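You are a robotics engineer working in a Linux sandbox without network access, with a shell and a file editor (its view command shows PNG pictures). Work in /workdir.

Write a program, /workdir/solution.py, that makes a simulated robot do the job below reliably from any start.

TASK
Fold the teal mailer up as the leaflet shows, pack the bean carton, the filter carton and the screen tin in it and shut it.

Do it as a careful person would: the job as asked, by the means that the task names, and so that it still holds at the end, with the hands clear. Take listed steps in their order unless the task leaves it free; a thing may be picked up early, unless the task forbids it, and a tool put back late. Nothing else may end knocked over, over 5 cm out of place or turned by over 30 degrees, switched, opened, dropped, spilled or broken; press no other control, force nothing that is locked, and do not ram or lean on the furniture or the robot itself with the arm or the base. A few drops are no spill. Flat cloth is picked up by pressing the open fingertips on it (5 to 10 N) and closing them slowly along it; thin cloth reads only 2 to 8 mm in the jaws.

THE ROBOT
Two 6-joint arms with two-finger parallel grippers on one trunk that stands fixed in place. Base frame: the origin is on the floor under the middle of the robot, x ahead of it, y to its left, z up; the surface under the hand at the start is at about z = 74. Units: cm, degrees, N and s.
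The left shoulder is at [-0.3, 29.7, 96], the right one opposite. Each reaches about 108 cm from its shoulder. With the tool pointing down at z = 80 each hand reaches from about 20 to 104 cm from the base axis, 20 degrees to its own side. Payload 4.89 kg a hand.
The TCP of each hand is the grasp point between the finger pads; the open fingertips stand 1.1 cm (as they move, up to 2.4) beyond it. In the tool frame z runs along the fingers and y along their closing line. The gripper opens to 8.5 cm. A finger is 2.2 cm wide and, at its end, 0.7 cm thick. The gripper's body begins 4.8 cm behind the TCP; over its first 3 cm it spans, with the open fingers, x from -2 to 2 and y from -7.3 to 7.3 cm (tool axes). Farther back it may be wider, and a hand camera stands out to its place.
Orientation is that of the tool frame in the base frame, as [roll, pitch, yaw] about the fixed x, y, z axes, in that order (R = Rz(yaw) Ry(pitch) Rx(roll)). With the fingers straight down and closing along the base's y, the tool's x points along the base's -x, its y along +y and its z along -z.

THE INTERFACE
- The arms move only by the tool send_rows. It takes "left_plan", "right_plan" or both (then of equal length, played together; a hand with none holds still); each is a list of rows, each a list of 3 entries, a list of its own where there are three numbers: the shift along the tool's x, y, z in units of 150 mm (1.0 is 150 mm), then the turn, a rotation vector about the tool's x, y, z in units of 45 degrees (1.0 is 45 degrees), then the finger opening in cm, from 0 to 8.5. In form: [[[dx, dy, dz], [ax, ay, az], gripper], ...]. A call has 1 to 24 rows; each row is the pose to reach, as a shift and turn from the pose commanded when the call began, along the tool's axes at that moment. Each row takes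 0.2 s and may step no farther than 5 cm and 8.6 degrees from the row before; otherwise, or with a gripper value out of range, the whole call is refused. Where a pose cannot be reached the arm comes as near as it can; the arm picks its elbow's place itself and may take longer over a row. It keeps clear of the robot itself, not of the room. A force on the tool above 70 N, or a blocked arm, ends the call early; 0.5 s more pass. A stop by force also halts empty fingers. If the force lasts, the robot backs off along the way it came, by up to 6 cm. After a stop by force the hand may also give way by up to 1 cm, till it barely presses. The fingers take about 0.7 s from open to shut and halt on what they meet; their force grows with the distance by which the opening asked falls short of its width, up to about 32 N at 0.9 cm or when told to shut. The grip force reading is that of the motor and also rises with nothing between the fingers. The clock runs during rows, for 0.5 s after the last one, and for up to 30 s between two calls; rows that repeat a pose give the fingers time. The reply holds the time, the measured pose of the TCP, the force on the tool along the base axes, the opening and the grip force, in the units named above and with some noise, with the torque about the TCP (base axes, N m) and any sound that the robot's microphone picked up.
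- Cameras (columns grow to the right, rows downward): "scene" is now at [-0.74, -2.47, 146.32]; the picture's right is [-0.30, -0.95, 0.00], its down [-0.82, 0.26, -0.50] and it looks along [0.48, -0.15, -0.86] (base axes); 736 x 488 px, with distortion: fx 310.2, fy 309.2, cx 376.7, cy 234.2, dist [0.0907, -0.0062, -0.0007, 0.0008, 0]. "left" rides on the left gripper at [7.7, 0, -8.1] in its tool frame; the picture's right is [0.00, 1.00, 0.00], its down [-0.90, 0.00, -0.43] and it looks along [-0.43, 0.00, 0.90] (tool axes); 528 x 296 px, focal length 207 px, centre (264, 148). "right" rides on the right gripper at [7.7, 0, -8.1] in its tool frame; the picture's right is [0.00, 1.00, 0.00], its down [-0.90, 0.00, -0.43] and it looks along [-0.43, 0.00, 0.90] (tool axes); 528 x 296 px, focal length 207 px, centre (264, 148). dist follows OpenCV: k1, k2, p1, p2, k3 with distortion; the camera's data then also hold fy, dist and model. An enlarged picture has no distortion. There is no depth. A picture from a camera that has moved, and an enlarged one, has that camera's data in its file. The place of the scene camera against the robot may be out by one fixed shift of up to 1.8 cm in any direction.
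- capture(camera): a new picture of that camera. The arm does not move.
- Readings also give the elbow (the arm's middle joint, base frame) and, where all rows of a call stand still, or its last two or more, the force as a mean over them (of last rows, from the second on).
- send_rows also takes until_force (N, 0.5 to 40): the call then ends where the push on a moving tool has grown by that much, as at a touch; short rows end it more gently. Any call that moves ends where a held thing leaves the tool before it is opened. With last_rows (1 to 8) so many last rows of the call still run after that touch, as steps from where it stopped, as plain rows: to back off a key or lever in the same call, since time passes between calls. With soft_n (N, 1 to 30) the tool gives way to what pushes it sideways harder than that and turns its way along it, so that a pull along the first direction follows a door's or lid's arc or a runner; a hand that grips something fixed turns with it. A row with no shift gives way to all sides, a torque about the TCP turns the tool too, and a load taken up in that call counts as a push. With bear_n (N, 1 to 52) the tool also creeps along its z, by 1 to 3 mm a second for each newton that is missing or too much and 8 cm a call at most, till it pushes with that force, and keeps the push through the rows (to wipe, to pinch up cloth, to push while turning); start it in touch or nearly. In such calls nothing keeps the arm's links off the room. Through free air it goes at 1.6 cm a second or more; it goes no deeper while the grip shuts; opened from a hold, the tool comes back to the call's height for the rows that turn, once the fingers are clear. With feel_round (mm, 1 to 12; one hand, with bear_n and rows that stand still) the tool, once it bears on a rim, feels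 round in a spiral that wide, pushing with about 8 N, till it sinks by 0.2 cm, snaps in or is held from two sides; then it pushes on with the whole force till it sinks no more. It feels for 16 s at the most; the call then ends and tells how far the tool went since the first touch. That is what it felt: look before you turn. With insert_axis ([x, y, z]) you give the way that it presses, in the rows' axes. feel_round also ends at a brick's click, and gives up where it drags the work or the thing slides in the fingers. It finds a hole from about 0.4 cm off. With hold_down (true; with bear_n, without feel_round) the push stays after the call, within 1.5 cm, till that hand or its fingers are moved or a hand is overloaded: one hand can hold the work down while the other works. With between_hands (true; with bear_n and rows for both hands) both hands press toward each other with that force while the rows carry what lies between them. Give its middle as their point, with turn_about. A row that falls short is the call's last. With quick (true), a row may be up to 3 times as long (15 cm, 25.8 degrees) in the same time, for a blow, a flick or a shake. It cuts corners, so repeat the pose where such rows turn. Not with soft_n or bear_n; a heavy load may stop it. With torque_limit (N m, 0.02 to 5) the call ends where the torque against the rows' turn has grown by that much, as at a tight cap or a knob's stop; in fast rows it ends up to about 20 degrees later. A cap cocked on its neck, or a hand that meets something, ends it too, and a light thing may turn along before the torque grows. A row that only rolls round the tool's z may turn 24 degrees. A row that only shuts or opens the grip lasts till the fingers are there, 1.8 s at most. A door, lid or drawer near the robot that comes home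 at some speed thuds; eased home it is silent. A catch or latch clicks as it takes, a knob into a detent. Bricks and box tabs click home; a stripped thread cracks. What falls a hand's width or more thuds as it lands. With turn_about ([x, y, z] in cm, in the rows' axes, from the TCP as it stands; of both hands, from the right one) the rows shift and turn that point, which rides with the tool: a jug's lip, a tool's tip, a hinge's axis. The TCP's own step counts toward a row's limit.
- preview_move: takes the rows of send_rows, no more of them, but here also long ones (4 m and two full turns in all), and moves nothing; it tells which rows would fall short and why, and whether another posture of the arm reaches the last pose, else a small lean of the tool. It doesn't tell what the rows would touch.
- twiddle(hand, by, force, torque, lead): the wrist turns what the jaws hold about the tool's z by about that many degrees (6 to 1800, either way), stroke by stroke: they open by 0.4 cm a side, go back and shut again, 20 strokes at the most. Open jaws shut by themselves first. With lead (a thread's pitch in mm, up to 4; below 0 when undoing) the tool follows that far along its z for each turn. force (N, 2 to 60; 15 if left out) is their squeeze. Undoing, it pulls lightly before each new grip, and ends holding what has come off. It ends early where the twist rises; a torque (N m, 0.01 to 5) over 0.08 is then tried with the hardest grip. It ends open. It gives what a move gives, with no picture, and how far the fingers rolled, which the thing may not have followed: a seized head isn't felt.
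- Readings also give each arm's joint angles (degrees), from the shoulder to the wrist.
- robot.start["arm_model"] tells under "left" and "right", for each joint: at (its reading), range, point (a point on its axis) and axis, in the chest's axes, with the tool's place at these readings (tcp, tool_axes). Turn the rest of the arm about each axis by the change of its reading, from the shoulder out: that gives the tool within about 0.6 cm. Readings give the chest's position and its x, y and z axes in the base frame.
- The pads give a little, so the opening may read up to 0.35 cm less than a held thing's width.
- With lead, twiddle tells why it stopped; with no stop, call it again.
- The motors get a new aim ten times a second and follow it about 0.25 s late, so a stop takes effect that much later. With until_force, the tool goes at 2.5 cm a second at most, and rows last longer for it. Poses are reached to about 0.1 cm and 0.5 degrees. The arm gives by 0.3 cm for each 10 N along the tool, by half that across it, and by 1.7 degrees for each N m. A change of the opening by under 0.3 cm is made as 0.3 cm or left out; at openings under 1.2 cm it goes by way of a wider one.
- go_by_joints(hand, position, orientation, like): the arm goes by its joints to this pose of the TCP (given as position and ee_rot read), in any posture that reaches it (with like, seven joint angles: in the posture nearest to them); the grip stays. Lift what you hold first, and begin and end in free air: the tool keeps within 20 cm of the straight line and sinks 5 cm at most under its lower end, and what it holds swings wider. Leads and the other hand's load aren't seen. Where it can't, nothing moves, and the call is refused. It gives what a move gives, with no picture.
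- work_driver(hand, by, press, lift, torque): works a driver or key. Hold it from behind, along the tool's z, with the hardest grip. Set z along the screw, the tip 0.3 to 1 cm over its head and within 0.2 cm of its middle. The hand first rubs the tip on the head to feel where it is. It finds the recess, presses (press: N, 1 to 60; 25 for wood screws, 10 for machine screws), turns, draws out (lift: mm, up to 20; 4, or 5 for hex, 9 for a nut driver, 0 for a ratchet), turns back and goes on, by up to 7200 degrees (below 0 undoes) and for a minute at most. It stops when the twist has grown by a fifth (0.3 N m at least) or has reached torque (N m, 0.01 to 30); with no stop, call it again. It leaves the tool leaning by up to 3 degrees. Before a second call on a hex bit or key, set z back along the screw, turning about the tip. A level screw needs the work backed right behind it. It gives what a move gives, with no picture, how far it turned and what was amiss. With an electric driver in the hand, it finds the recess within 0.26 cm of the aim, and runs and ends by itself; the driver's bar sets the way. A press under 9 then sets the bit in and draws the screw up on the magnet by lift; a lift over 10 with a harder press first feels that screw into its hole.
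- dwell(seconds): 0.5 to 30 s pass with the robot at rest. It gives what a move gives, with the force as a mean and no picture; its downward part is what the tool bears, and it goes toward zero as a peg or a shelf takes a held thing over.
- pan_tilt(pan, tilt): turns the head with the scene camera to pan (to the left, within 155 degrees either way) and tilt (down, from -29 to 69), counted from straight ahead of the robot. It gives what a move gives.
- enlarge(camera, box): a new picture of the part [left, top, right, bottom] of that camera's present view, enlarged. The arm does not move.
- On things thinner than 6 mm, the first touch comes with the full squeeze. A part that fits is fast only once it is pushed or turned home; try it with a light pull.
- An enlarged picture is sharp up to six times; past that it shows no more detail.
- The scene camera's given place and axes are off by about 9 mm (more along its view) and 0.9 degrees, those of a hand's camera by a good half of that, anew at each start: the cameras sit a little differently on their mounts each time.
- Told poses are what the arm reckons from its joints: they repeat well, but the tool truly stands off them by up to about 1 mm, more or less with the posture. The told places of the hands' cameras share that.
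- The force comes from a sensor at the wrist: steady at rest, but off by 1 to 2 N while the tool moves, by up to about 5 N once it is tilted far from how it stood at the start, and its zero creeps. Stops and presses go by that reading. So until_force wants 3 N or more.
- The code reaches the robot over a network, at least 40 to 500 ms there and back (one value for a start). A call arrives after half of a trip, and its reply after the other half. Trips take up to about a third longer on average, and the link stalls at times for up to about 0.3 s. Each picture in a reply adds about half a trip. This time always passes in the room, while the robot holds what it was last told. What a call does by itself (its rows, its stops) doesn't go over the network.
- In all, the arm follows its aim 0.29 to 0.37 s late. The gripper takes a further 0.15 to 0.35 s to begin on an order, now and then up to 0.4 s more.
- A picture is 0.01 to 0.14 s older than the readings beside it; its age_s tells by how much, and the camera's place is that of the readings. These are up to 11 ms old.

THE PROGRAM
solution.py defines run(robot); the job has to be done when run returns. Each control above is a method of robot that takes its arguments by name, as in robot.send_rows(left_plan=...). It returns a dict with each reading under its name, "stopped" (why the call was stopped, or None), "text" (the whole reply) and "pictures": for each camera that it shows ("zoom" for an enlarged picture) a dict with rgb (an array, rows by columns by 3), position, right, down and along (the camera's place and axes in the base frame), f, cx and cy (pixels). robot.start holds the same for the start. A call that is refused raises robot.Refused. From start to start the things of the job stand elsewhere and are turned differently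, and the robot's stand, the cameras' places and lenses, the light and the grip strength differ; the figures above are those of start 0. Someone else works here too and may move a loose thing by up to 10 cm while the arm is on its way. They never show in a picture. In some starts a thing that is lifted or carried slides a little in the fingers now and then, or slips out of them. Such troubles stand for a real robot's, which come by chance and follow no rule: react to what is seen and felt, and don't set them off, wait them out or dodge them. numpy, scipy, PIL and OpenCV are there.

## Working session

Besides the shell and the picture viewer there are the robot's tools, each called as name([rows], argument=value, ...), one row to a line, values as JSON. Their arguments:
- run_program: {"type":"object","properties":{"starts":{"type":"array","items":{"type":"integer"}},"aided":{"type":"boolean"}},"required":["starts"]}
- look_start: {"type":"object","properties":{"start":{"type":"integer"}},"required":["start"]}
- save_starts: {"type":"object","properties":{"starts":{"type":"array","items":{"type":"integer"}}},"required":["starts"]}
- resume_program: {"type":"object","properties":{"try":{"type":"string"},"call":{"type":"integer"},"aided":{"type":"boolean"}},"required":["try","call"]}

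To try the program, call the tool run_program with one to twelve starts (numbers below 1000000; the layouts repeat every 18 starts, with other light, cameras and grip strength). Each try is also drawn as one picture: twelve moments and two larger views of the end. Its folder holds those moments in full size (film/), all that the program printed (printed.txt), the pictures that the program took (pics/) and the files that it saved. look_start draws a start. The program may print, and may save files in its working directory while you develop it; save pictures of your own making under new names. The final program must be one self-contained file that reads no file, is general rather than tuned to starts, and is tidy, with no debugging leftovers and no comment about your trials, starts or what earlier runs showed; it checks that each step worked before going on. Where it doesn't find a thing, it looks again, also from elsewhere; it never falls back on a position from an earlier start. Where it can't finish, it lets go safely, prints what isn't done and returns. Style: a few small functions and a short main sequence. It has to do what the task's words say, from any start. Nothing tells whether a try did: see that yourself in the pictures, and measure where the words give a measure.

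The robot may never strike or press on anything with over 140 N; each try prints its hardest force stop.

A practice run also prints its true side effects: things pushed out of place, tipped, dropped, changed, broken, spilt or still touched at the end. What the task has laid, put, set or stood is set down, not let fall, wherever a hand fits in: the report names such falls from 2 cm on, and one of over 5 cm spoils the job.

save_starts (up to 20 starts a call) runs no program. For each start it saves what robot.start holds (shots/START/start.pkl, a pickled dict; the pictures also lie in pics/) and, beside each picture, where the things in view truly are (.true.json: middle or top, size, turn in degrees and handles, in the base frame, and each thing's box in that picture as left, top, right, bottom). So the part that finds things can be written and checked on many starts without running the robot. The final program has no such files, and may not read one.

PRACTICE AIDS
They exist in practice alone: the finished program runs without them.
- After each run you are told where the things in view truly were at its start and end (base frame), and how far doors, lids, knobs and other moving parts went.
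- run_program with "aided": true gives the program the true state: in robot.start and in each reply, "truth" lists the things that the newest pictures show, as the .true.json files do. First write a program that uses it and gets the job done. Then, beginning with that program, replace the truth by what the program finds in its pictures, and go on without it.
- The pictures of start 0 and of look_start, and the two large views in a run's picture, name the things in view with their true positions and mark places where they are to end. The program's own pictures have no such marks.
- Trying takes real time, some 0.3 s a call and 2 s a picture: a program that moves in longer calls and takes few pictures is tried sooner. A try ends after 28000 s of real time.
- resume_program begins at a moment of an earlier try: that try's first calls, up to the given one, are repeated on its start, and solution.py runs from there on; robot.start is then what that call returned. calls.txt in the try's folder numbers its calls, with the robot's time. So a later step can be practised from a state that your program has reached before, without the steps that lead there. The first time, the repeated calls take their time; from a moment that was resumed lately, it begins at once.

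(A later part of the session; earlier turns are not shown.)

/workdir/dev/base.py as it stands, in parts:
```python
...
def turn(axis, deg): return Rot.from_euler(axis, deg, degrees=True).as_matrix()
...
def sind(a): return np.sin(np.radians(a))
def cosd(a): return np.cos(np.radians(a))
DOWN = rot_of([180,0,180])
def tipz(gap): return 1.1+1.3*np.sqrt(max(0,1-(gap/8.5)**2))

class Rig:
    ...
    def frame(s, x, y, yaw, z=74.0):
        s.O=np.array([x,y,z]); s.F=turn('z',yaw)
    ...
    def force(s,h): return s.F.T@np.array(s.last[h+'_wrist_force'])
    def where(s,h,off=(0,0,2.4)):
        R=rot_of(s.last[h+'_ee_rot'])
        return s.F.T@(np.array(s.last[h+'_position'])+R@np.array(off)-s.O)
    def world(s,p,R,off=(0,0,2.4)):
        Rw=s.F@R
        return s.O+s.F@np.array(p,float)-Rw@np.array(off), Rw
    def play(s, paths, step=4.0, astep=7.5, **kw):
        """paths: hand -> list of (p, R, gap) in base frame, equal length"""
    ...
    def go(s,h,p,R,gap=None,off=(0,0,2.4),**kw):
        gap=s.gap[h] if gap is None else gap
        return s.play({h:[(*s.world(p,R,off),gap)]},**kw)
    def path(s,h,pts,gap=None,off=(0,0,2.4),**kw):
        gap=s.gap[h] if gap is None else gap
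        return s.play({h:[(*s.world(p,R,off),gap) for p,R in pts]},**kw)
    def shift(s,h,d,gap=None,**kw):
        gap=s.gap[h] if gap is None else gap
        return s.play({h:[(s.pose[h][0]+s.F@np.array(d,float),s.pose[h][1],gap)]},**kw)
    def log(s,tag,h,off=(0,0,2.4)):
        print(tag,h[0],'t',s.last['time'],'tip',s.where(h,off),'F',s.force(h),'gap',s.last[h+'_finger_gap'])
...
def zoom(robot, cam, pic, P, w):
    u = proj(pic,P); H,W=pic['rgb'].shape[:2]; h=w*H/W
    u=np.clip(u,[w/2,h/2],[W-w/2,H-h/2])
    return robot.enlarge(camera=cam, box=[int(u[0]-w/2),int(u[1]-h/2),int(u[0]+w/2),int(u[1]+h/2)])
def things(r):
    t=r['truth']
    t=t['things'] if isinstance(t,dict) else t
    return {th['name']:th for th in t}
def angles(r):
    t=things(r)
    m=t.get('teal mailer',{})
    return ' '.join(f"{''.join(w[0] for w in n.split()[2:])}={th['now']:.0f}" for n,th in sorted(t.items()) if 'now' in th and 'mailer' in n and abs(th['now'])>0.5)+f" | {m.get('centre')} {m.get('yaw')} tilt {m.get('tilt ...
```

run_program(starts=[12,6], aided=true)

```text
start 12: the program ran to its end; ended at 14 s after 8 calls; force stops 0; side effects: gift box is still touched; picture: runs/012_start12/film.png
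truly, at the start (base frame, cm): teal mailer middle [52.1, 4.2, 74.1], turned -87.0 degrees; bean carton middle [39.0, -19.2, 74.9], turned -98.0 degrees; teal mailer inside top [52.5, 4.2, 74.3], turned -87.0 degrees; filter carton middle [69.1, -28.7, 74.8], turned -165.0 degrees; screen tin middle [54.0, -29.8, 74.8], turned -68.0 degrees; brew glass middle [65.1, -38.5, 79.0], turned -90.0 degrees; teal mailer back wall middle [61.6, 4.7, 74.1], turned to -0.0 degrees (shut 90.0, open 0.0); coffee flask middle [55.1, -38.6, 77.9], turned -90.0 degrees; water tank middle [65.1, -47.7, 79.6], turned -90.0 degrees; teal mailer left back ear middle [60.8, 16.8, 74.1], turned to 0.0 degrees (shut 90.0, open 0.0); teal mailer lid middle [71.0, 5.3, 74.1], turned to -0.0 degrees (shut 90.0, open 0.0); teal mailer left lid wing middle [70.3, 16.7, 74.1], turned to 0.0 degrees (shut 90.0, open 0.0); glass rack middle [65.1, -43.1, 75.7], turned -90.0 degrees; teal mailer left outer wall middle [51.3, 17.6, 74.1], turned to -0.0 degrees (shut 90.0, open 0.0); teal mailer right back ear middle [62.2, -7.4, 74.1], turned to 0.0 degrees (shut 90.0, open 0.0); teal mailer right lid wing middle [71.7, -6.1, 74.1], turned to 0.0 degrees (shut 90.0, open 0.0)
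truly, at the end (base frame, cm): teal mailer middle [52.2, 4.2, 74.1], turned -86.0 degrees; bean carton middle [39.0, -19.2, 74.9], turned -98.0 degrees; teal mailer inside top [52.6, 4.2, 74.3], turned -86.0 degrees; filter carton middle [69.1, -28.7, 74.8], turned -165.0 degrees; screen tin middle [54.0, -29.8, 74.8], turned -68.0 degrees; teal mailer front wall middle [42.7, 3.5, 74.3], turned to 2.3 degrees (shut 90.0, open 0.0); teal mailer left outer wall middle [51.2, 17.6, 74.1], turned to 0.0 degrees (shut 90.0, open 0.0); teal mailer right front ear middle [43.6, -8.6, 74.3], turned to 0.0 degrees (shut 90.0, open 0.0); teal mailer back wall middle [61.7, 4.8, 74.1], turned to 0.0 degrees (shut 90.0, open 0.0); teal mailer left back ear middle [60.7, 16.9, 74.2], turned to 0.0 degrees (shut 90.0, open 0.0); teal mailer left front ear middle [41.9, 15.6, 74.3], turned to 0.0 degrees (shut 90.0, open 0.0); teal mailer left wall top middle [50.9, 21.6, 74.2], turned to -0.0 degrees (shut 90.0, open 0.0); teal mailer right outer wall middle [53.1, -9.3, 74.2], turned to 0.0 degrees (shut 90.0, open 0.0); teal mailer right wall top middle [53.4, -13.3, 74.2], turned to -0.0 degrees (shut 90.0, open 0.0); teal mailer left inner wall middle [50.7, 25.5, 74.2], turned to -0.0 degrees (shut 90.0, open 0.0); teal mailer lid middle [71.1, 5.5, 74.2], turned to -0.0 degrees (shut 90.0, open 0.0)
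truly, parts that move: teal mailer back wall turns from 90 (shut) to 0 (open) degrees: -0 at the start, -0 to -0 on the way, 0 at the end; teal mailer left back ear turns from 90 (shut) to 0 (open) degrees: 0 at the start, 0 to 0 on the way, 0 at the end; teal mailer lid turns from 90 (shut) to 0 (open) degrees: -0 at the start, -0 to -0 on the way, -0 at the end; teal mailer left lid wing turns from 90 (shut) to 0 (open) degrees: 0 at the start, 0 to 0 on the way, 0 at the end; teal mailer left outer wall turns from 90 (shut) to 0 (open) degrees: -0 at the start, -0 to -0 on the way, 0 at the end; teal mailer right back ear turns from 90 (shut) to 0 (open) degrees: 0 at the start, 0 to 0 on the way, 0 at the end; teal mailer right lid wing turns from 90 (shut) to 0 (open) degrees: 0 at the start, 0 to 0 on the way, 0 at the end; teal mailer front wall turns from 90 (shut) to 0 (open) degrees: -0 at the start, -0 to 2.3 on the way, 2.3 at the end
hold l t 4.6 tip [0.64 4.47 0.97] F [ 1.7  -0.09  0.6 ] gap 8.52
 edge r t 9.4 tip [-13.08  -5.57  -0.01] F [ 0.19 -0.21  1.4 ] gap 8.52
 | [52.2, 4.2, 74.1] -86.0 tilt 0
arc r t 12.5 tip [-10.73  -5.49   5.11] F [ 0.01  0.2  -0.3 ] gap 8.52
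fw=2 | [52.2, 4.2, 74.1] -86.0 tilt 0
fw=2 | [52.2, 4.2, 74.1] -86.0 tilt 0

start 6: the program ran to its end; ended at 14 s after 8 calls; force stops 0; side effects: gift box is still touched; picture: runs/012_start6/film.png
truly, at the start (base frame, cm): teal mailer middle [45.7, 12.1, 74.1], turned -103.0 degrees; bean carton middle [38.2, -25.0, 74.9], turned -144.0 degrees; teal mailer inside top [46.1, 12.0, 74.3], turned -103.0 degrees; filter carton middle [56.9, -13.8, 74.8], turned -25.0 degrees; screen tin middle [51.8, -31.6, 74.8], turned 41.0 degrees; brew glass middle [60.1, -43.5, 79.0], turned -90.0 degrees; teal mailer back wall middle [55.0, 10.0, 74.1], turned to -0.0 degrees (shut 90.0, open 0.0); teal mailer left back ear middle [57.5, 21.9, 74.1], turned to 0.0 degrees (shut 90.0, open 0.0); teal mailer lid middle [64.2, 8.0, 74.1], turned to -0.0 degrees (shut 90.0, open 0.0); teal mailer left outer wall middle [48.6, 25.3, 74.1], turned to -0.0 degrees (shut 90.0, open 0.0); teal mailer left lid wing middle [66.6, 19.2, 74.1], turned to 0.0 degrees (shut 90.0, open 0.0); coffee flask middle [50.1, -43.6, 77.9], turned -90.0 degrees; teal mailer right back ear middle [52.2, -1.8, 74.1], turned to 0.0 degrees (shut 90.0, open 0.0); teal mailer left wall top middle [49.5, 29.2, 74.1], turned to 0.0 degrees (shut 90.0, open 0.0); water tank middle [60.1, -52.7, 79.6], turned -90.0 degrees; teal mailer front wall middle [36.4, 14.2, 74.1], turned to 0.0 degrees (shut 90.0, open 0.0)
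truly, at the end (base frame, cm): teal mailer middle [45.7, 12.1, 74.1], turned -102.0 degrees; bean carton middle [38.2, -25.0, 74.9], turned -144.0 degrees; teal mailer inside top [46.1, 12.0, 74.3], turned -102.0 degrees; filter carton middle [56.9, -13.8, 74.8], turned -25.0 degrees; screen tin middle [51.8, -31.6, 74.8], turned 41.0 degrees; teal mailer front wall middle [36.4, 14.1, 74.2], turned to 0.1 degrees (shut 90.0, open 0.0); teal mailer left outer wall middle [48.6, 25.3, 74.1], turned to 0.0 degrees (shut 90.0, open 0.0); teal mailer right front ear middle [34.0, 2.2, 74.2], turned to 0.0 degrees (shut 90.0, open 0.0); teal mailer back wall middle [55.1, 10.1, 74.1], turned to 0.0 degrees (shut 90.0, open 0.0); teal mailer left back ear middle [57.5, 22.0, 74.2], turned to 0.0 degrees (shut 90.0, open 0.0); teal mailer left front ear middle [39.1, 25.9, 74.2], turned to 0.0 degrees (shut 90.0, open 0.0); teal mailer left wall top middle [49.4, 29.2, 74.2], turned to -0.0 degrees (shut 90.0, open 0.0); teal mailer right outer wall middle [42.9, -1.1, 74.1], turned to 0.0 degrees (shut 90.0, open 0.0); teal mailer right wall top middle [42.1, -5.0, 74.2], turned to -0.0 degrees (shut 90.0, open 0.0); teal mailer left inner wall middle [50.2, 33.0, 74.2], turned to -0.0 degrees (shut 90.0, open 0.0); teal mailer lid middle [64.3, 8.1, 74.2], turned to -0.0 degrees (shut 90.0, open 0.0)
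truly, parts that move: teal mailer back wall turns from 90 (shut) to 0 (open) degrees: -0 at the start, -0 to -0 on the way, 0 at the end; teal mailer left back ear turns from 90 (shut) to 0 (open) degrees: 0 at the start, 0 to 0 on the way, 0 at the end; teal mailer lid turns from 90 (shut) to 0 (open) degrees: -0 at the start, -0 to -0 on the way, -0 at the end; teal mailer left outer wall turns from 90 (shut) to 0 (open) degrees: -0 at the start, -0 to -0 on the way, 0 at the end; teal mailer left lid wing turns from 90 (shut) to 0 (open) degrees: 0 at the start, 0 to 0 on the way, 0 at the end; teal mailer right back ear turns from 90 (shut) to 0 (open) degrees: 0 at the start, 0 to 0 on the way, 0 at the end; teal mailer left wall top turns from 90 (shut) to 0 (open) degrees: 0 at the start, 0 to 0 on the way, -0 at the end; teal mailer front wall turns from 90 (shut) to 0 (open) degrees: 0 at the start, 0 to 0.1 on the way, 0.1 at the end
hold l t 4.5 tip [0.72 4.5  0.97] F [-0.44  1.03  0.9 ] gap 8.52
 edge r t 9.1 tip [-13.12  -5.42   0.06] F [0.59 0.55 1.1 ] gap 8.52
 | [45.7, 12.1, 74.1] -102.0 tilt 0
arc r t 12.4 tip [-11.16  -5.53   5.04] F [ 0.64  0.76 -0.2 ] gap 8.52

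right_wrist_torque: [-0.11, 0.13, -0.02]
right_finger_gap: 8.52
right_gripper_force: 0.0
right_joint angles: [46.6, 29.2, 0.0, 108.4, 140.2, 94.2, -30.4]
right_elbow: [19.81, -26.49, 133.1]
right joints allow a turn about the tool's z of: [200.0, -140.0]
chest position: [-0.03, 0.01, 96.01]
chest axes: [[1.0, 0.0, 0.0003], [0.0, 1.0, 0.0002], [-0.0003, -0.0002, 1.0]]
head pan, tilt: [-13.7, 58.4]
 | [45.8, 12.1, 74.1] -102.0 tilt 0
 | [45.7, 12.1, 74.1] -102.0 tilt 0
```

```bash
cd /workdir; cat dev/base.py > solution.py; cat >> solution.py <<'EOF'

def run(robot):
    g = Rig(robot)
    m=things(robot.start)['teal mailer']
    g.frame(m['centre'][0],m['centre'][1],m['yaw']+90)
    pic=robot.start['pictures']['scene']
    def look(P=(0,0,4),w=220):
        g.last=zoom(robot,'scene',pic,g.O+g.F@np.array(P),w); print(angles(g.last))
    def reframe():
        m=things(g.last)['teal mailer']; g.frame(m['centre'][0],m['centre'][1],m['yaw']+90)
    R90=turn('z',90)@DOWN   # tool y = -x
    o=(0,0,1.1)
    def hold(p,RL,Rr,pr,off):
        g.play({'left':[(*g.world([*p,1.5],RL,o),8.5)],'right':[(*g.world(pr,Rr,off),8.5)]})
        g.go('left',[*p,-1],RL,off=o,until_force=4)
        g.shift('left',[0,0,0],bear_n=22,hold_down=True); g.log('hold','left',o)
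    def fw():
        t=things(g.last).get('teal mailer front wall'); return t['now'] if t else -99
    Y=-5.5
    tilt={-87:5,-103:2.5,-85:13}[m['yaw']]
    R=turn('y',-tilt)@R90; off=(0,4.25,1.1); gap=8.5
    hold((1,4.5),turn('y',30)@DOWN,R,[-16,Y-4,12],off)
    g.go('right',[-13.6,Y,0.6],R,gap,off)
    if m['yaw']!=-85:
        g.go('right',[-13.6,Y,-1],R,gap,off,until_force=3)
        z=g.where('right',off)[2]
    else:
        z=0.15; g.go('right',[-13.6,Y,z],R,gap,off)
    g.go('right',[-12.3,Y,z],R,gap,off,until_force=5); g.log(' edge','right',off)
    x=g.where('right',off)[0]
    def close(): g.last=robot.enlarge(camera='right',box=[300,165,388,215])
    close()
    for dx,dz in ((0.15,0),(0.3,0),(0.3,0.15),(0.3,0.4),(0.3,0.9),(0.3,1.8),(0.3,3),(0.3,4.2),(0.3,5.1)):
        g.go('right',[x+dx+7.2-np.sqrt(7.2**2-dz**2),Y,z+dz],R,gap,off); print(dx,dz,g.where('right',off),g.force('right'),fw(),g.last['right_ee_rot'])
        if dz in (0,0.4,1.8) and dx==0.3: close()
        if dz>1 and fw()<3: return
    def push(a,phi=25,s=1.6):
        b=min(90,a+phi); r=7.2-s*sind(b); d=0.15+s*cosd(b)
        return [-5.9-r*cosd(a)-d*sind(a),Y,0.15+r*sind(a)-d*cosd(a)],turn('y',-phi)@R90
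    g.shift('right',[-3,0,0]); print(angles(g.last)); reframe()
    if fw()<8: return
    gap=3; off=(0,gap/2,tipz(gap))
    g.path('right',[([-14.3,Y,0.6],turn('y',-25)@R90)]*4,gap,off)
    print('zero',g.force('right'))
    prev=15
    for top,backs in ((60,(45,25)),(90,(75,50)),(120,(105,70)),(150,(130,90))):
        g.path('right',[push(a) for a in list(range(prev,top,10))+[top]*4],gap,off)
        print('top',top,fw(),g.force('right'),angles(g.last).split('|')[1])
        for a in backs:
            g.path('right',[push(a)]*3,gap,off); print('   back',a,fw(),g.force('right'))
        prev=a
        if top==90: gap=1.3; off=(0,gap/2,tipz(gap))
    g.last=robot.dwell(seconds=4); print(fw())
    look()
EOF
cat > dev/out.sh <<'EOF'
cd /workdir/runs; for d in $1_*; do echo "== $d"; cut -c1-${2:-160} $d/printed.txt; done
EOF
```

```text
(no output)
```

run_program(starts=[12,6,14], aided=true)

```text
start 12: the program ran to its end; ended at 20 s after 16 calls; force stops 0; side effects: gift box is still touched; picture: runs/013_start12/film.png
truly, at the start (base frame, cm): teal mailer middle [52.1, 4.2, 74.1], turned -87.0 degrees; bean carton middle [39.0, -19.2, 74.9], turned -98.0 degrees; teal mailer inside top [52.5, 4.2, 74.3], turned -87.0 degrees; filter carton middle [69.1, -28.7, 74.8], turned -165.0 degrees; screen tin middle [54.0, -29.8, 74.8], turned -68.0 degrees; brew glass middle [65.1, -38.5, 79.0], turned -90.0 degrees; teal mailer back wall middle [61.6, 4.7, 74.1], turned to -0.0 degrees (shut 90.0, open 0.0); coffee flask middle [55.1, -38.6, 77.9], turned -90.0 degrees; water tank middle [65.1, -47.7, 79.6], turned -90.0 degrees; teal mailer left back ear middle [60.8, 16.8, 74.1], turned to 0.0 degrees (shut 90.0, open 0.0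); teal mailer lid middle [71.0, 5.3, 74.1], turned to -0.0 degrees (shut 90.0, open 0.0); teal mailer left lid wing middle [70.3, 16.7, 74.1], turned to 0.0 degrees (shut 90.0, open 0.0); glass rack middle [65.1, -43.1, 75.7], turned -90.0 degrees; teal mailer left outer wall middle [51.3, 17.6, 74.1], turned to -0.0 degrees (shut 90.0, open 0.0); teal mailer right back ear middle [62.2, -7.4, 74.1], turned to 0.0 degrees (shut 90.0, open 0.0); teal mailer right lid wing middle [71.7, -6.1, 74.1], turned to 0.0 degrees (shut 90.0, open 0.0)
truly, at the end (base frame, cm): teal mailer middle [52.1, 4.0, 74.1], turned -86.0 degrees; bean carton middle [39.0, -19.2, 74.9], turned -98.0 degrees; teal mailer inside top [52.5, 4.0, 74.3], turned -86.0 degrees; filter carton middle [69.1, -28.7, 74.8], turned -165.0 degrees; screen tin middle [54.0, -29.8, 74.8], turned -68.0 degrees; teal mailer front wall middle [42.6, 3.3, 74.2], turned to 0.1 degrees (shut 90.0, open 0.0); teal mailer right front ear middle [43.6, -8.8, 74.2], turned to 0.0 degrees (shut 90.0, open 0.0); teal mailer left outer wall middle [51.2, 17.5, 74.1], turned to 0.0 degrees (shut 90.0, open 0.0); teal mailer back wall middle [61.7, 4.7, 74.1], turned to 0.0 degrees (shut 90.0, open 0.0); teal mailer left back ear middle [60.7, 16.8, 74.2], turned to 0.0 degrees (shut 90.0, open 0.0); teal mailer right outer wall middle [53.1, -9.4, 74.2], turned to 0.0 degrees (shut 90.0, open 0.0); teal mailer left wall top middle [50.9, 21.5, 74.2], turned to -0.0 degrees (shut 90.0, open 0.0); teal mailer left front ear middle [41.9, 15.4, 74.2], turned to 0.0 degrees (shut 90.0, open 0.0); teal mailer right wall top middle [53.4, -13.4, 74.2], turned to -0.0 degrees (shut 90.0, open 0.0); teal mailer left inner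 wall middle [50.6, 25.4, 74.2], turned to -0.0 degrees (shut 90.0, open 0.0); teal mailer lid middle [71.0, 5.4, 74.2], turned to -0.0 degrees (shut 90.0, open 0.0)
truly, parts that move: teal mailer back wall turns from 90 (shut) to 0 (open) degrees: -0 at the start, -0 to -0 on the way, 0 at the end; teal mailer left back ear turns from 90 (shut) to 0 (open) degrees: 0 at the start, 0 to 0 on the way, 0 at the end; teal mailer lid turns from 90 (shut) to 0 (open) degrees: -0 at the start, -0 to -0 on the way, -0 at the end; teal mailer left lid wing turns from 90 (shut) to 0 (open) degrees: 0 at the start, 0 to 0 on the way, 0 at the end; teal mailer left outer wall turns from 90 (shut) to 0 (open) degrees: -0 at the start, -0 to -0 on the way, 0 at the end; teal mailer right back ear turns from 90 (shut) to 0 (open) degrees: 0 at the start, 0 to 0 on the way, 0 at the end; teal mailer right lid wing turns from 90 (shut) to 0 (open) degrees: 0 at the start, 0 to 0 on the way, 0 at the end; teal mailer front wall turns from 90 (shut) to 0 (open) degrees: -0 at the start, -0 to 12 on the way, 0.1 at the end
hold l t 6.2 tip [0.97 4.45 0.72] F [ 5.63  0.41 10.7 ] gap 8.56
 edge r t 11.0 tip [-13.09  -5.51   0.02] F [ 0.4  -0.02  1.5 ] gap 8.52
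0.15 0 [-13.02  -5.53  -0.01] [-1.29  0.27  2.3 ] 0.0 [-175.1, 0.0, -87.1]
0.3 0 [-12.97  -5.53  -0.01] [-4.44  1.23  0.9 ] 0.0 [-175.2, 0.0, -87.1]
0.3 0.15 [-12.98  -5.54   0.03] [-5.05  1.17  0.  ] 0.3 [-175.2, 0.0, -87.1]
0.3 0.4 [-12.99  -5.54   0.26] [-4.81 -1.95 -0.7 ] 1.9 [-175.2, -0.1, -87.0]
0.3 0.9 [-12.92  -5.54   0.78] [-4.37  0.63 -1.6 ] 6.2 [-175.1, -0.1, -87.1]
0.3 1.8 [-12.77  -5.49   1.59] [-4.12 -0.28 -1.9 ] 12.0 [-175.1, -0.2, -87.0]

start 6: the program ran to its end; ended at 56 s after 35 calls; force stops 0; side effects: gift box is still touched; gift box front is still touched; picture: runs/013_start6/film.png
truly, at the start (base frame, cm): teal mailer middle [45.7, 12.1, 74.1], turned -103.0 degrees; bean carton middle [38.2, -25.0, 74.9], turned -144.0 degrees; teal mailer inside top [46.1, 12.0, 74.3], turned -103.0 degrees; filter carton middle [56.9, -13.8, 74.8], turned -25.0 degrees; screen tin middle [51.8, -31.6, 74.8], turned 41.0 degrees; brew glass middle [60.1, -43.5, 79.0], turned -90.0 degrees; teal mailer back wall middle [55.0, 10.0, 74.1], turned to -0.0 degrees (shut 90.0, open 0.0); teal mailer left back ear middle [57.5, 21.9, 74.1], turned to 0.0 degrees (shut 90.0, open 0.0); teal mailer lid middle [64.2, 8.0, 74.1], turned to -0.0 degrees (shut 90.0, open 0.0); teal mailer left outer wall middle [48.6, 25.3, 74.1], turned to -0.0 degrees (shut 90.0, open 0.0); teal mailer left lid wing middle [66.6, 19.2, 74.1], turned to 0.0 degrees (shut 90.0, open 0.0); coffee flask middle [50.1, -43.6, 77.9], turned -90.0 degrees; teal mailer right back ear middle [52.2, -1.8, 74.1], turned to 0.0 degrees (shut 90.0, open 0.0); teal mailer left wall top middle [49.5, 29.2, 74.1], turned to 0.0 degrees (shut 90.0, open 0.0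); water tank middle [60.1, -52.7, 79.6], turned -90.0 degrees; teal mailer front wall middle [36.4, 14.2, 74.1], turned to 0.0 degrees (shut 90.0, open 0.0)
truly, at the end (base frame, cm): teal mailer middle [45.6, 12.0, 74.1], turned -102.0 degrees; bean carton middle [38.2, -25.0, 74.9], turned -144.0 degrees; teal mailer inside top [46.0, 12.0, 74.3], turned -102.0 degrees; filter carton middle [56.9, -13.8, 74.8], turned -25.0 degrees; screen tin middle [51.8, -31.6, 74.8], turned 41.0 degrees; teal mailer front wall middle [39.9, 13.3, 77.8], turned to 90.7 degrees (shut 90.0, open 0.0); teal mailer right front ear middle [37.0, 1.5, 77.7], turned to -6.6 degrees (shut 90.0, open 0.0); teal mailer left outer wall middle [48.5, 25.2, 74.1], turned to 0.0 degrees (shut 90.0, open 0.0); teal mailer back wall middle [55.0, 10.0, 74.1], turned to 0.0 degrees (shut 90.0, open 0.0); teal mailer left back ear middle [57.4, 21.9, 74.2], turned to 0.0 degrees (shut 90.0, open 0.0); teal mailer left front ear middle [42.2, 25.2, 77.7], turned to -6.6 degrees (shut 90.0, open 0.0); teal mailer right outer wall middle [42.8, -1.2, 74.2], turned to 0.0 degrees (shut 90.0, open 0.0); teal mailer left wall top middle [49.4, 29.1, 74.2], turned to -0.0 degrees (shut 90.0, open 0.0); teal mailer right wall top middle [41.9, -5.0, 74.2], turned to -0.0 degrees (shut 90.0, open 0.0); teal mailer left inner wall middle [50.2, 33.0, 74.2], turned to -0.0 degrees (shut 90.0, open 0.0); teal mailer lid middle [64.1, 8.0, 74.2], turned to -0.0 degrees (shut 90.0, open 0.0)
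truly, parts that move: teal mailer back wall turns from 90 (shut) to 0 (open) degrees: -0 at the start, -0 to -0 on the way, 0 at the end; teal mailer left back ear turns from 90 (shut) to 0 (open) degrees: 0 at the start, 0 to 0 on the way, 0 at the end; teal mailer lid turns from 90 (shut) to 0 (open) degrees: -0 at the start, -0 to -0 on the way, -0 at the end; teal mailer left outer wall turns from 90 (shut) to 0 (open) degrees: -0 at the start, -0 to -0 on the way, 0 at the end; teal mailer left lid wing turns from 90 (shut) to 0 (open) degrees: 0 at the start, 0 to 0 on the way, 0 at the end; teal mailer right back ear turns from 90 (shut) to 0 (open) degrees: 0 at the start, 0 to 0 on the way, 0 at the end; teal mailer left wall top turns from 90 (shut) to 0 (open) degrees: 0 at the start, 0 to 0 on the way, -0 at the end; teal mailer front wall turns from 90 (shut) to 0 (open) degrees: 0 at the start, 0 to 144.6 on the way, 90.7 at the end
hold l t 6.0 tip [1.   4.55 0.72] F [ 3.34  2.41 12.1 ] gap 8.55
 edge r t 10.7 tip [-13.14  -5.57   0.03] F [0.16 0.65 1.  ] gap 8.52
0.15 0 [-13.12  -5.55   0.03] [-3.37 -0.98  0.7 ] 0.0 [-177.8, -0.2, -102.8]
0.3 0 [-13.12  -5.54   0.03] [-6.54 -1.92  1.2 ] 0.0 [-178.0, -0.2, -102.7]
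0.3 0.15 [-13.11  -5.54   0.06] [-6.81 -2.08  0.  ] 0.2 [-177.9, -0.2, -102.7]
0.3 0.4 [-13.1   -5.55   0.35] [-5.98 -2.1  -0.7 ] 2.6 [-177.9, -0.3, -102.7]
0.3 0.9 [-13.07  -5.56   0.8 ] [-5.43 -0.94 -0.9 ] 6.1 [-177.9, -0.3, -102.7]
0.3 1.8 [-12.92  -5.56   1.71] [-6.19 -1.63 -2.3 ] 13.2 [-177.5, 0.0, -102.9]
0.3 3 [-12.48  -5.54   2.96] [-6.66 -1.84 -1.  ] 23.5 [-177.6, 0.0, -103.0]
0.3 4.2 [-11.78  -5.49   4.2 ] [-5.64 -0.89 -0.1 ] 34.0 [-177.6, 0.1, -103.0]
0.3 5.1 [-10.72  -5.52   5.05] [ 0.88  0.61 -0.3 ] 13.3 [-177.4, 0.2, -103.2]
fw=13 | [45.7, 12.0, 74.1] -102.0 tilt 0
zero [1.87 0.81 0.4 ]
top 60 59.4 [-2.51  1.72 -1.8 ]  [45.7, 12.0, 74.1] -102.0 tilt 0
   back 45 45.0 [-1.24  0.04  0.5 ]
   back 25 28.1 [ 1.93  1.02 -0.7 ]
top 90 89.3 [-2.5  -1.25 -1.3 ]  [45.6, 12.0, 74.1] -102.0 tilt 0
   back 75 74.6 [-0.65  0.17 -1.  ]
   back 50 50.1 [ 0.33  0.38 -1.2 ]
top 120 117.9 [-3.53  1.19  1.4 ]  [45.6, 12.0, 74.1] -102.0 tilt 0
   stopped: stopped in row 3 (right hand): the held thing left the tool; the commanded pose is now the measured one
   back 105 100.6 [-0.36  0.74  1.  ]
   back 70 70.8 [ 1.4   1.12 -0.4 ]
top 150 144.6 [-5.84 -1.86 11.7 ]  [45.6, 12.0, 74.1] -102.0 tilt 0
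   stopped: stopped in row 3 (right hand): the held thing left the tool; the commanded pose is now the measured one
   back 130 130.6 [0.82 0.48 0.9 ]
   back 90 90.7 [ 0.99  1.13 -0.9 ]
90.7
fw=91 lfe=-7 rfe=-7 | [45.6, 12.0, 74.1] -102.0 tilt 0

start 14: the program ran to its end; ended at 16 s after 16 calls; force stops 0; side effects: gift box is still touched; picture: runs/013_start14/film.png
truly, at the start (base frame, cm): teal mailer middle [45.3, 11.8, 74.1], turned -85.0 degrees; bean carton middle [70.0, -27.3, 74.9], turned 141.0 degrees; teal mailer inside top [45.7, 11.9, 74.3], turned -85.0 degrees; filter carton middle [58.4, -16.4, 74.8], turned 18.0 degrees; screen tin middle [48.2, -20.7, 74.8], turned 115.0 degrees; brew glass middle [65.1, -38.5, 79.0], turned -90.0 degrees; teal mailer left lid wing middle [63.1, 24.9, 74.1], turned to 0.0 degrees (shut 90.0, open 0.0); coffee flask middle [55.1, -38.6, 77.9], turned -90.0 degrees; water tank middle [65.1, -47.7, 79.6], turned -90.0 degrees; teal mailer left back ear middle [53.5, 24.8, 74.1], turned to 0.0 degrees (shut 90.0, open 0.0); teal mailer lid middle [64.1, 13.6, 74.1], turned to -0.0 degrees (shut 90.0, open 0.0); glass rack middle [65.1, -43.1, 75.7], turned -90.0 degrees; teal mailer tuck flap middle [73.1, 14.4, 74.1], turned to -0.0 degrees (shut 90.0, open 0.0); teal mailer back wall middle [54.8, 12.7, 74.1], turned to -0.0 degrees (shut 90.0, open 0.0); drip sieve middle [55.1, -48.1, 74.7], turned -90.0 degrees; flask funnel middle [45.1, -38.6, 74.8], turned -90.0 degrees
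truly, at the end (base frame, cm): teal mailer middle [45.3, 11.7, 74.1], turned -85.0 degrees; bean carton middle [70.0, -27.3, 74.9], turned 141.0 degrees; filter carton middle [58.4, -16.4, 74.8], turned 18.0 degrees; screen tin middle [48.2, -20.7, 74.8], turned 115.0 degrees; teal mailer front wall middle [35.8, 10.8, 74.1], turned to 0.0 degrees (shut 90.0, open 0.0); teal mailer right front ear middle [37.0, -1.3, 74.2], turned to 0.2 degrees (shut 90.0, open 0.0); teal mailer left outer wall middle [44.0, 25.1, 74.1], turned to 0.0 degrees (shut 90.0, open 0.0); teal mailer back wall middle [54.8, 12.6, 74.1], turned to 0.0 degrees (shut 90.0, open 0.0); teal mailer left back ear middle [53.5, 24.7, 74.1], turned to 0.0 degrees (shut 90.0, open 0.0); teal mailer right outer wall middle [46.5, -1.8, 74.2], turned to 0.2 degrees (shut 90.0, open 0.0); teal mailer left wall top middle [43.6, 29.1, 74.2], turned to -0.0 degrees (shut 90.0, open 0.0); teal mailer left front ear middle [34.7, 22.9, 74.1], turned to 0.0 degrees (shut 90.0, open 0.0); teal mailer right wall top middle [46.9, -5.7, 74.2], turned to -0.0 degrees (shut 90.0, open 0.0); teal mailer left inner wall middle [43.2, 33.0, 74.2], turned to -0.0 degrees (shut 90.0, open 0.0); teal mailer lid middle [64.1, 13.5, 74.2], turned to -0.0 degrees (shut 90.0, open 0.0); teal mailer right back ear middle [55.8, 0.5, 74.2], turned to 0.2 degrees (shut 90.0, open 0.0)
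truly, parts that move: teal mailer left lid wing turns from 90 (shut) to 0 (open) degrees: 0 at the start, 0 to 0 on the way, 0 at the end; teal mailer left back ear turns from 90 (shut) to 0 (open) degrees: 0 at the start, 0 to 0 on the way, 0 at the end; teal mailer lid turns from 90 (shut) to 0 (open) degrees: -0 at the start, -0 to -0 on the way, -0 at the end; teal mailer tuck flap turns from 90 (shut) to 0 (open) degrees: -0 at the start, -0 to -0 on the way, -0 at the end; teal mailer back wall turns from 90 (shut) to 0 (open) degrees: -0 at the start, -0 to -0 on the way, 0 at the end; teal mailer left outer wall turns from 90 (shut) to 0 (open) degrees: -0 at the start, -0 to -0 on the way, 0 at the end; teal mailer front wall turns from 90 (shut) to 0 (open) degrees: -0 at the start, -0 to -0 on the way, 0 at the end; teal mailer left wall top turns from 90 (shut) to 0 (open) degrees: 0 at the start, 0 to 0 on the way, -0 at the end
hold l t 5.6 tip [1.01 4.53 0.73] F [ 3.36  0.51 11.4 ] gap 8.56
 edge r t 9.3 tip [-13.08  -5.47   0.24] F [0.28 0.88 2.3 ] gap 8.56
0.15 0 [-12.95  -5.48   0.3 ] [-1.33  0.82  4.2 ] -0.0 [-167.2, 0.0, -85.0]
0.3 0 [-12.89  -5.5    0.34] [-3.2   0.18  6.8 ] -0.0 [-167.5, 0.0, -84.9]
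0.3 0.15 [-12.84  -5.52   0.37] [-1.6   0.04  2.  ] -0.0 [-167.2, -0.1, -85.0]
0.3 0.4 [-12.77  -5.5    0.56] [-0.59  0.15  0.7 ] 0.0 [-167.0, -0.1, -85.0]
0.3 0.9 [-12.73  -5.53   1.04] [-0.17  0.32  0.1 ] 0.0 [-167.0, -0.1, -85.0]
0.3 1.8 [-12.53  -5.55   2.  ] [-0.47  0.34 -0.1 ] 0.0 [-167.0, 0.0, -85.0]
```

```bash
cd /workdir; cat > dev/rect.py <<'EOF'
import json,numpy as np,cv2
from PIL import Image
d='runs/004_start8/pics/'
def load(n):
    j=json.load(open(d+n+'.json')); j['rgb']=np.array(Image.open(d+n+'.png').convert('RGB')); return j
S=40
xs=np.arange(-15,33,1/S); ys=np.arange(-27,27,1/S)
X,Y=np.meshgrid(xs,ys,indexing='ij')
a=np.radians(4)
P=np.stack([43.9+X*np.cos(a)-Y*np.sin(a),18.3+X*np.sin(a)+Y*np.cos(a),74.3+0*X],-1)
out=np.zeros(X.shape+(3,),np.uint8)
for n in ['010_left','012_zoom','013_zoom','014_zoom','015_zoom','016_zoom','017_zoom']:
    p=load(n); D=P-np.array(p['position']); z=D@p['along']
    u=(p['cx']+p['f']*(D@p['right'])/z-0.5).astype('f4'); v=(p['cy']+p['f']*(D@p['down'])/z-0.5).astype('f4')
    im=cv2.remap(p['rgb'],u,v,cv2.INTER_CUBIC); H,W=p['rgb'].shape[:2]
    ok=(u>1)&(v>1)&(u<W-2)&(v<H-2); out[ok]=im[ok]
Image.fromarray(out).save('/tmp/rect.png')
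f=cv2.GaussianBlur(out.astype('f4'),(0,0),1); m=(f[...,1]-f[...,0]>10).astype('u1')
cs,_=cv2.findContours(m,cv2.RETR_CCOMP,cv2.CHAIN_APPROX_NONE)
for c in cs:
    if cv2.contourArea(c)>300:
        q=cv2.approxPolyDP(c,3.0,True)[:,0]
        print(len(q),' '.join(f'({xs[v]:.2f},{ys[u]:.2f})' for u,v in q))
EOF
python3 dev/rect.py
```

```text
140 (-6.05,-24.63) (-5.15,-24.65) (-4.87,-24.85) (-3.55,-24.78) (-2.90,-24.88) (-2.72,-24.70) (1.10,-24.73) (1.33,-24.93) (3.03,-24.85) (3.25,-24.95) (3.48,-24.75) (4.50,-24.68) (4.90,-17.20) (5.28,-17.05) (5.43,-10.33) (5.30,-9.78) (5.48,-9.48) (5.65,-9.58) (5.55,-14.25) (5.65,-14.58) (5.98,-14.85) (8.18,-14.90) (8.25,-14.80) (10.13,-14.83) (10.60,-14.73) (11.20,-13.80) (11.40,-13.68) (12.08,-12.48) (12.30,-9.70) (12.60,-9.43) (12.63,-8.88) (12.80,-8.80) (13.18,-10.30) (13.95,-11.78) (14.88,-12.88) (16.08,-14.00) (17.78,-15.00) (20.55,-15.00) (20.95,-14.80) (21.10,-14.45) (21.25,-14.38) (23.30,-8.93) (23.83,-8.90) (24.08,-8.35) (25.45,-8.40) (26.20,-8.25) (28.53,-8.28) (29.00,-8.18) (29.70,-7.80) (30.30,-6.93) (30.50,-3.68) (30.48,2.00) (30.58,3.95) (30.53,5.90) (30.35,6.55) (29.88,7.17) (29.00,7.65) (26.73,7.72) (26.63,7.90) (24.28,7.90) (24.05,8.42) (23.50,8.47) (21.33,14.62) (17.95,14.77) (17.18,14.27) (15.38,12.82) (14.28,11.62) (13.60,10.55) (13.23,9.60) (13.08,8.72) (12.93,8.65) (12.85,9.22) (12.55,9.50) (12.40,12.25) (11.03,14.75) (6.35,14.82) (5.93,14.45) (5.90,9.55) (5.70,9.47) (5.60,9.57) (5.73,10.55) (5.75,16.97) (5.35,17.15) (5.18,24.02) (5.08,24.67) (4.15,24.70) (3.90,24.90) (3.65,24.80) (1.98,24.90) (1.78,24.72) (-1.92,24.77) (-2.22,24.97) (-3.67,24.90) (-4.15,25.00) (-4.50,24.80) (-5.35,24.77) (-5.75,17.32) (-6.17,17.15) (-6.32,10.42) (-6.17,9.97) (-6.30,9.67) (-6.42,9.65) (-6.52,9.80) (-6.42,14.52) (-6.85,15.00) (-7.87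,15.05) (-7.97,14.90) (-11.60,14.95) (-12.97,12.60) (-13.17,9.87) (-13.40,9.60) (-13.60,1.45) (-13.52,1.32) (-13.05,1.17) (-12.67,0.80) (-12.52,0.22) (-12.70,-0.30) (-13.07,-0.65) (-13.65,-0.93) (-13.80,-8.85) (-13.75,-9.23) (-13.55,-9.43) (-13.42,-12.13) (-12.35,-14.08) (-11.75,-14.53) (-9.45,-14.63) (-8.07,-14.55) (-8.00,-14.70) (-7.30,-14.73) (-6.87,-14.35) (-6.80,-14.05) (-6.77,-9.43) (-6.65,-9.33) (-6.50,-9.43) (-6.47,-9.78) (-6.65,-10.25) (-6.70,-16.53) (-6.65,-16.88) (-6.30,-16.95) (-6.22,-17.10)
6 (1.53,9.05) (1.65,9.40) (3.55,9.40) (4.00,9.27) (3.93,8.90) (1.80,8.92)
6 (1.30,-9.23) (1.30,-8.90) (1.40,-8.83) (3.63,-8.83) (3.78,-8.93) (3.65,-9.33)
7 (-4.62,9.10) (-4.52,9.50) (-2.22,9.45) (-2.15,9.32) (-2.17,9.07) (-2.40,8.97) (-4.25,9.00)
8 (-4.90,-9.05) (-4.80,-8.75) (-4.50,-8.73) (-2.52,-8.75) (-2.40,-8.90) (-2.45,-9.18) (-2.72,-9.25) (-4.75,-9.23)
```

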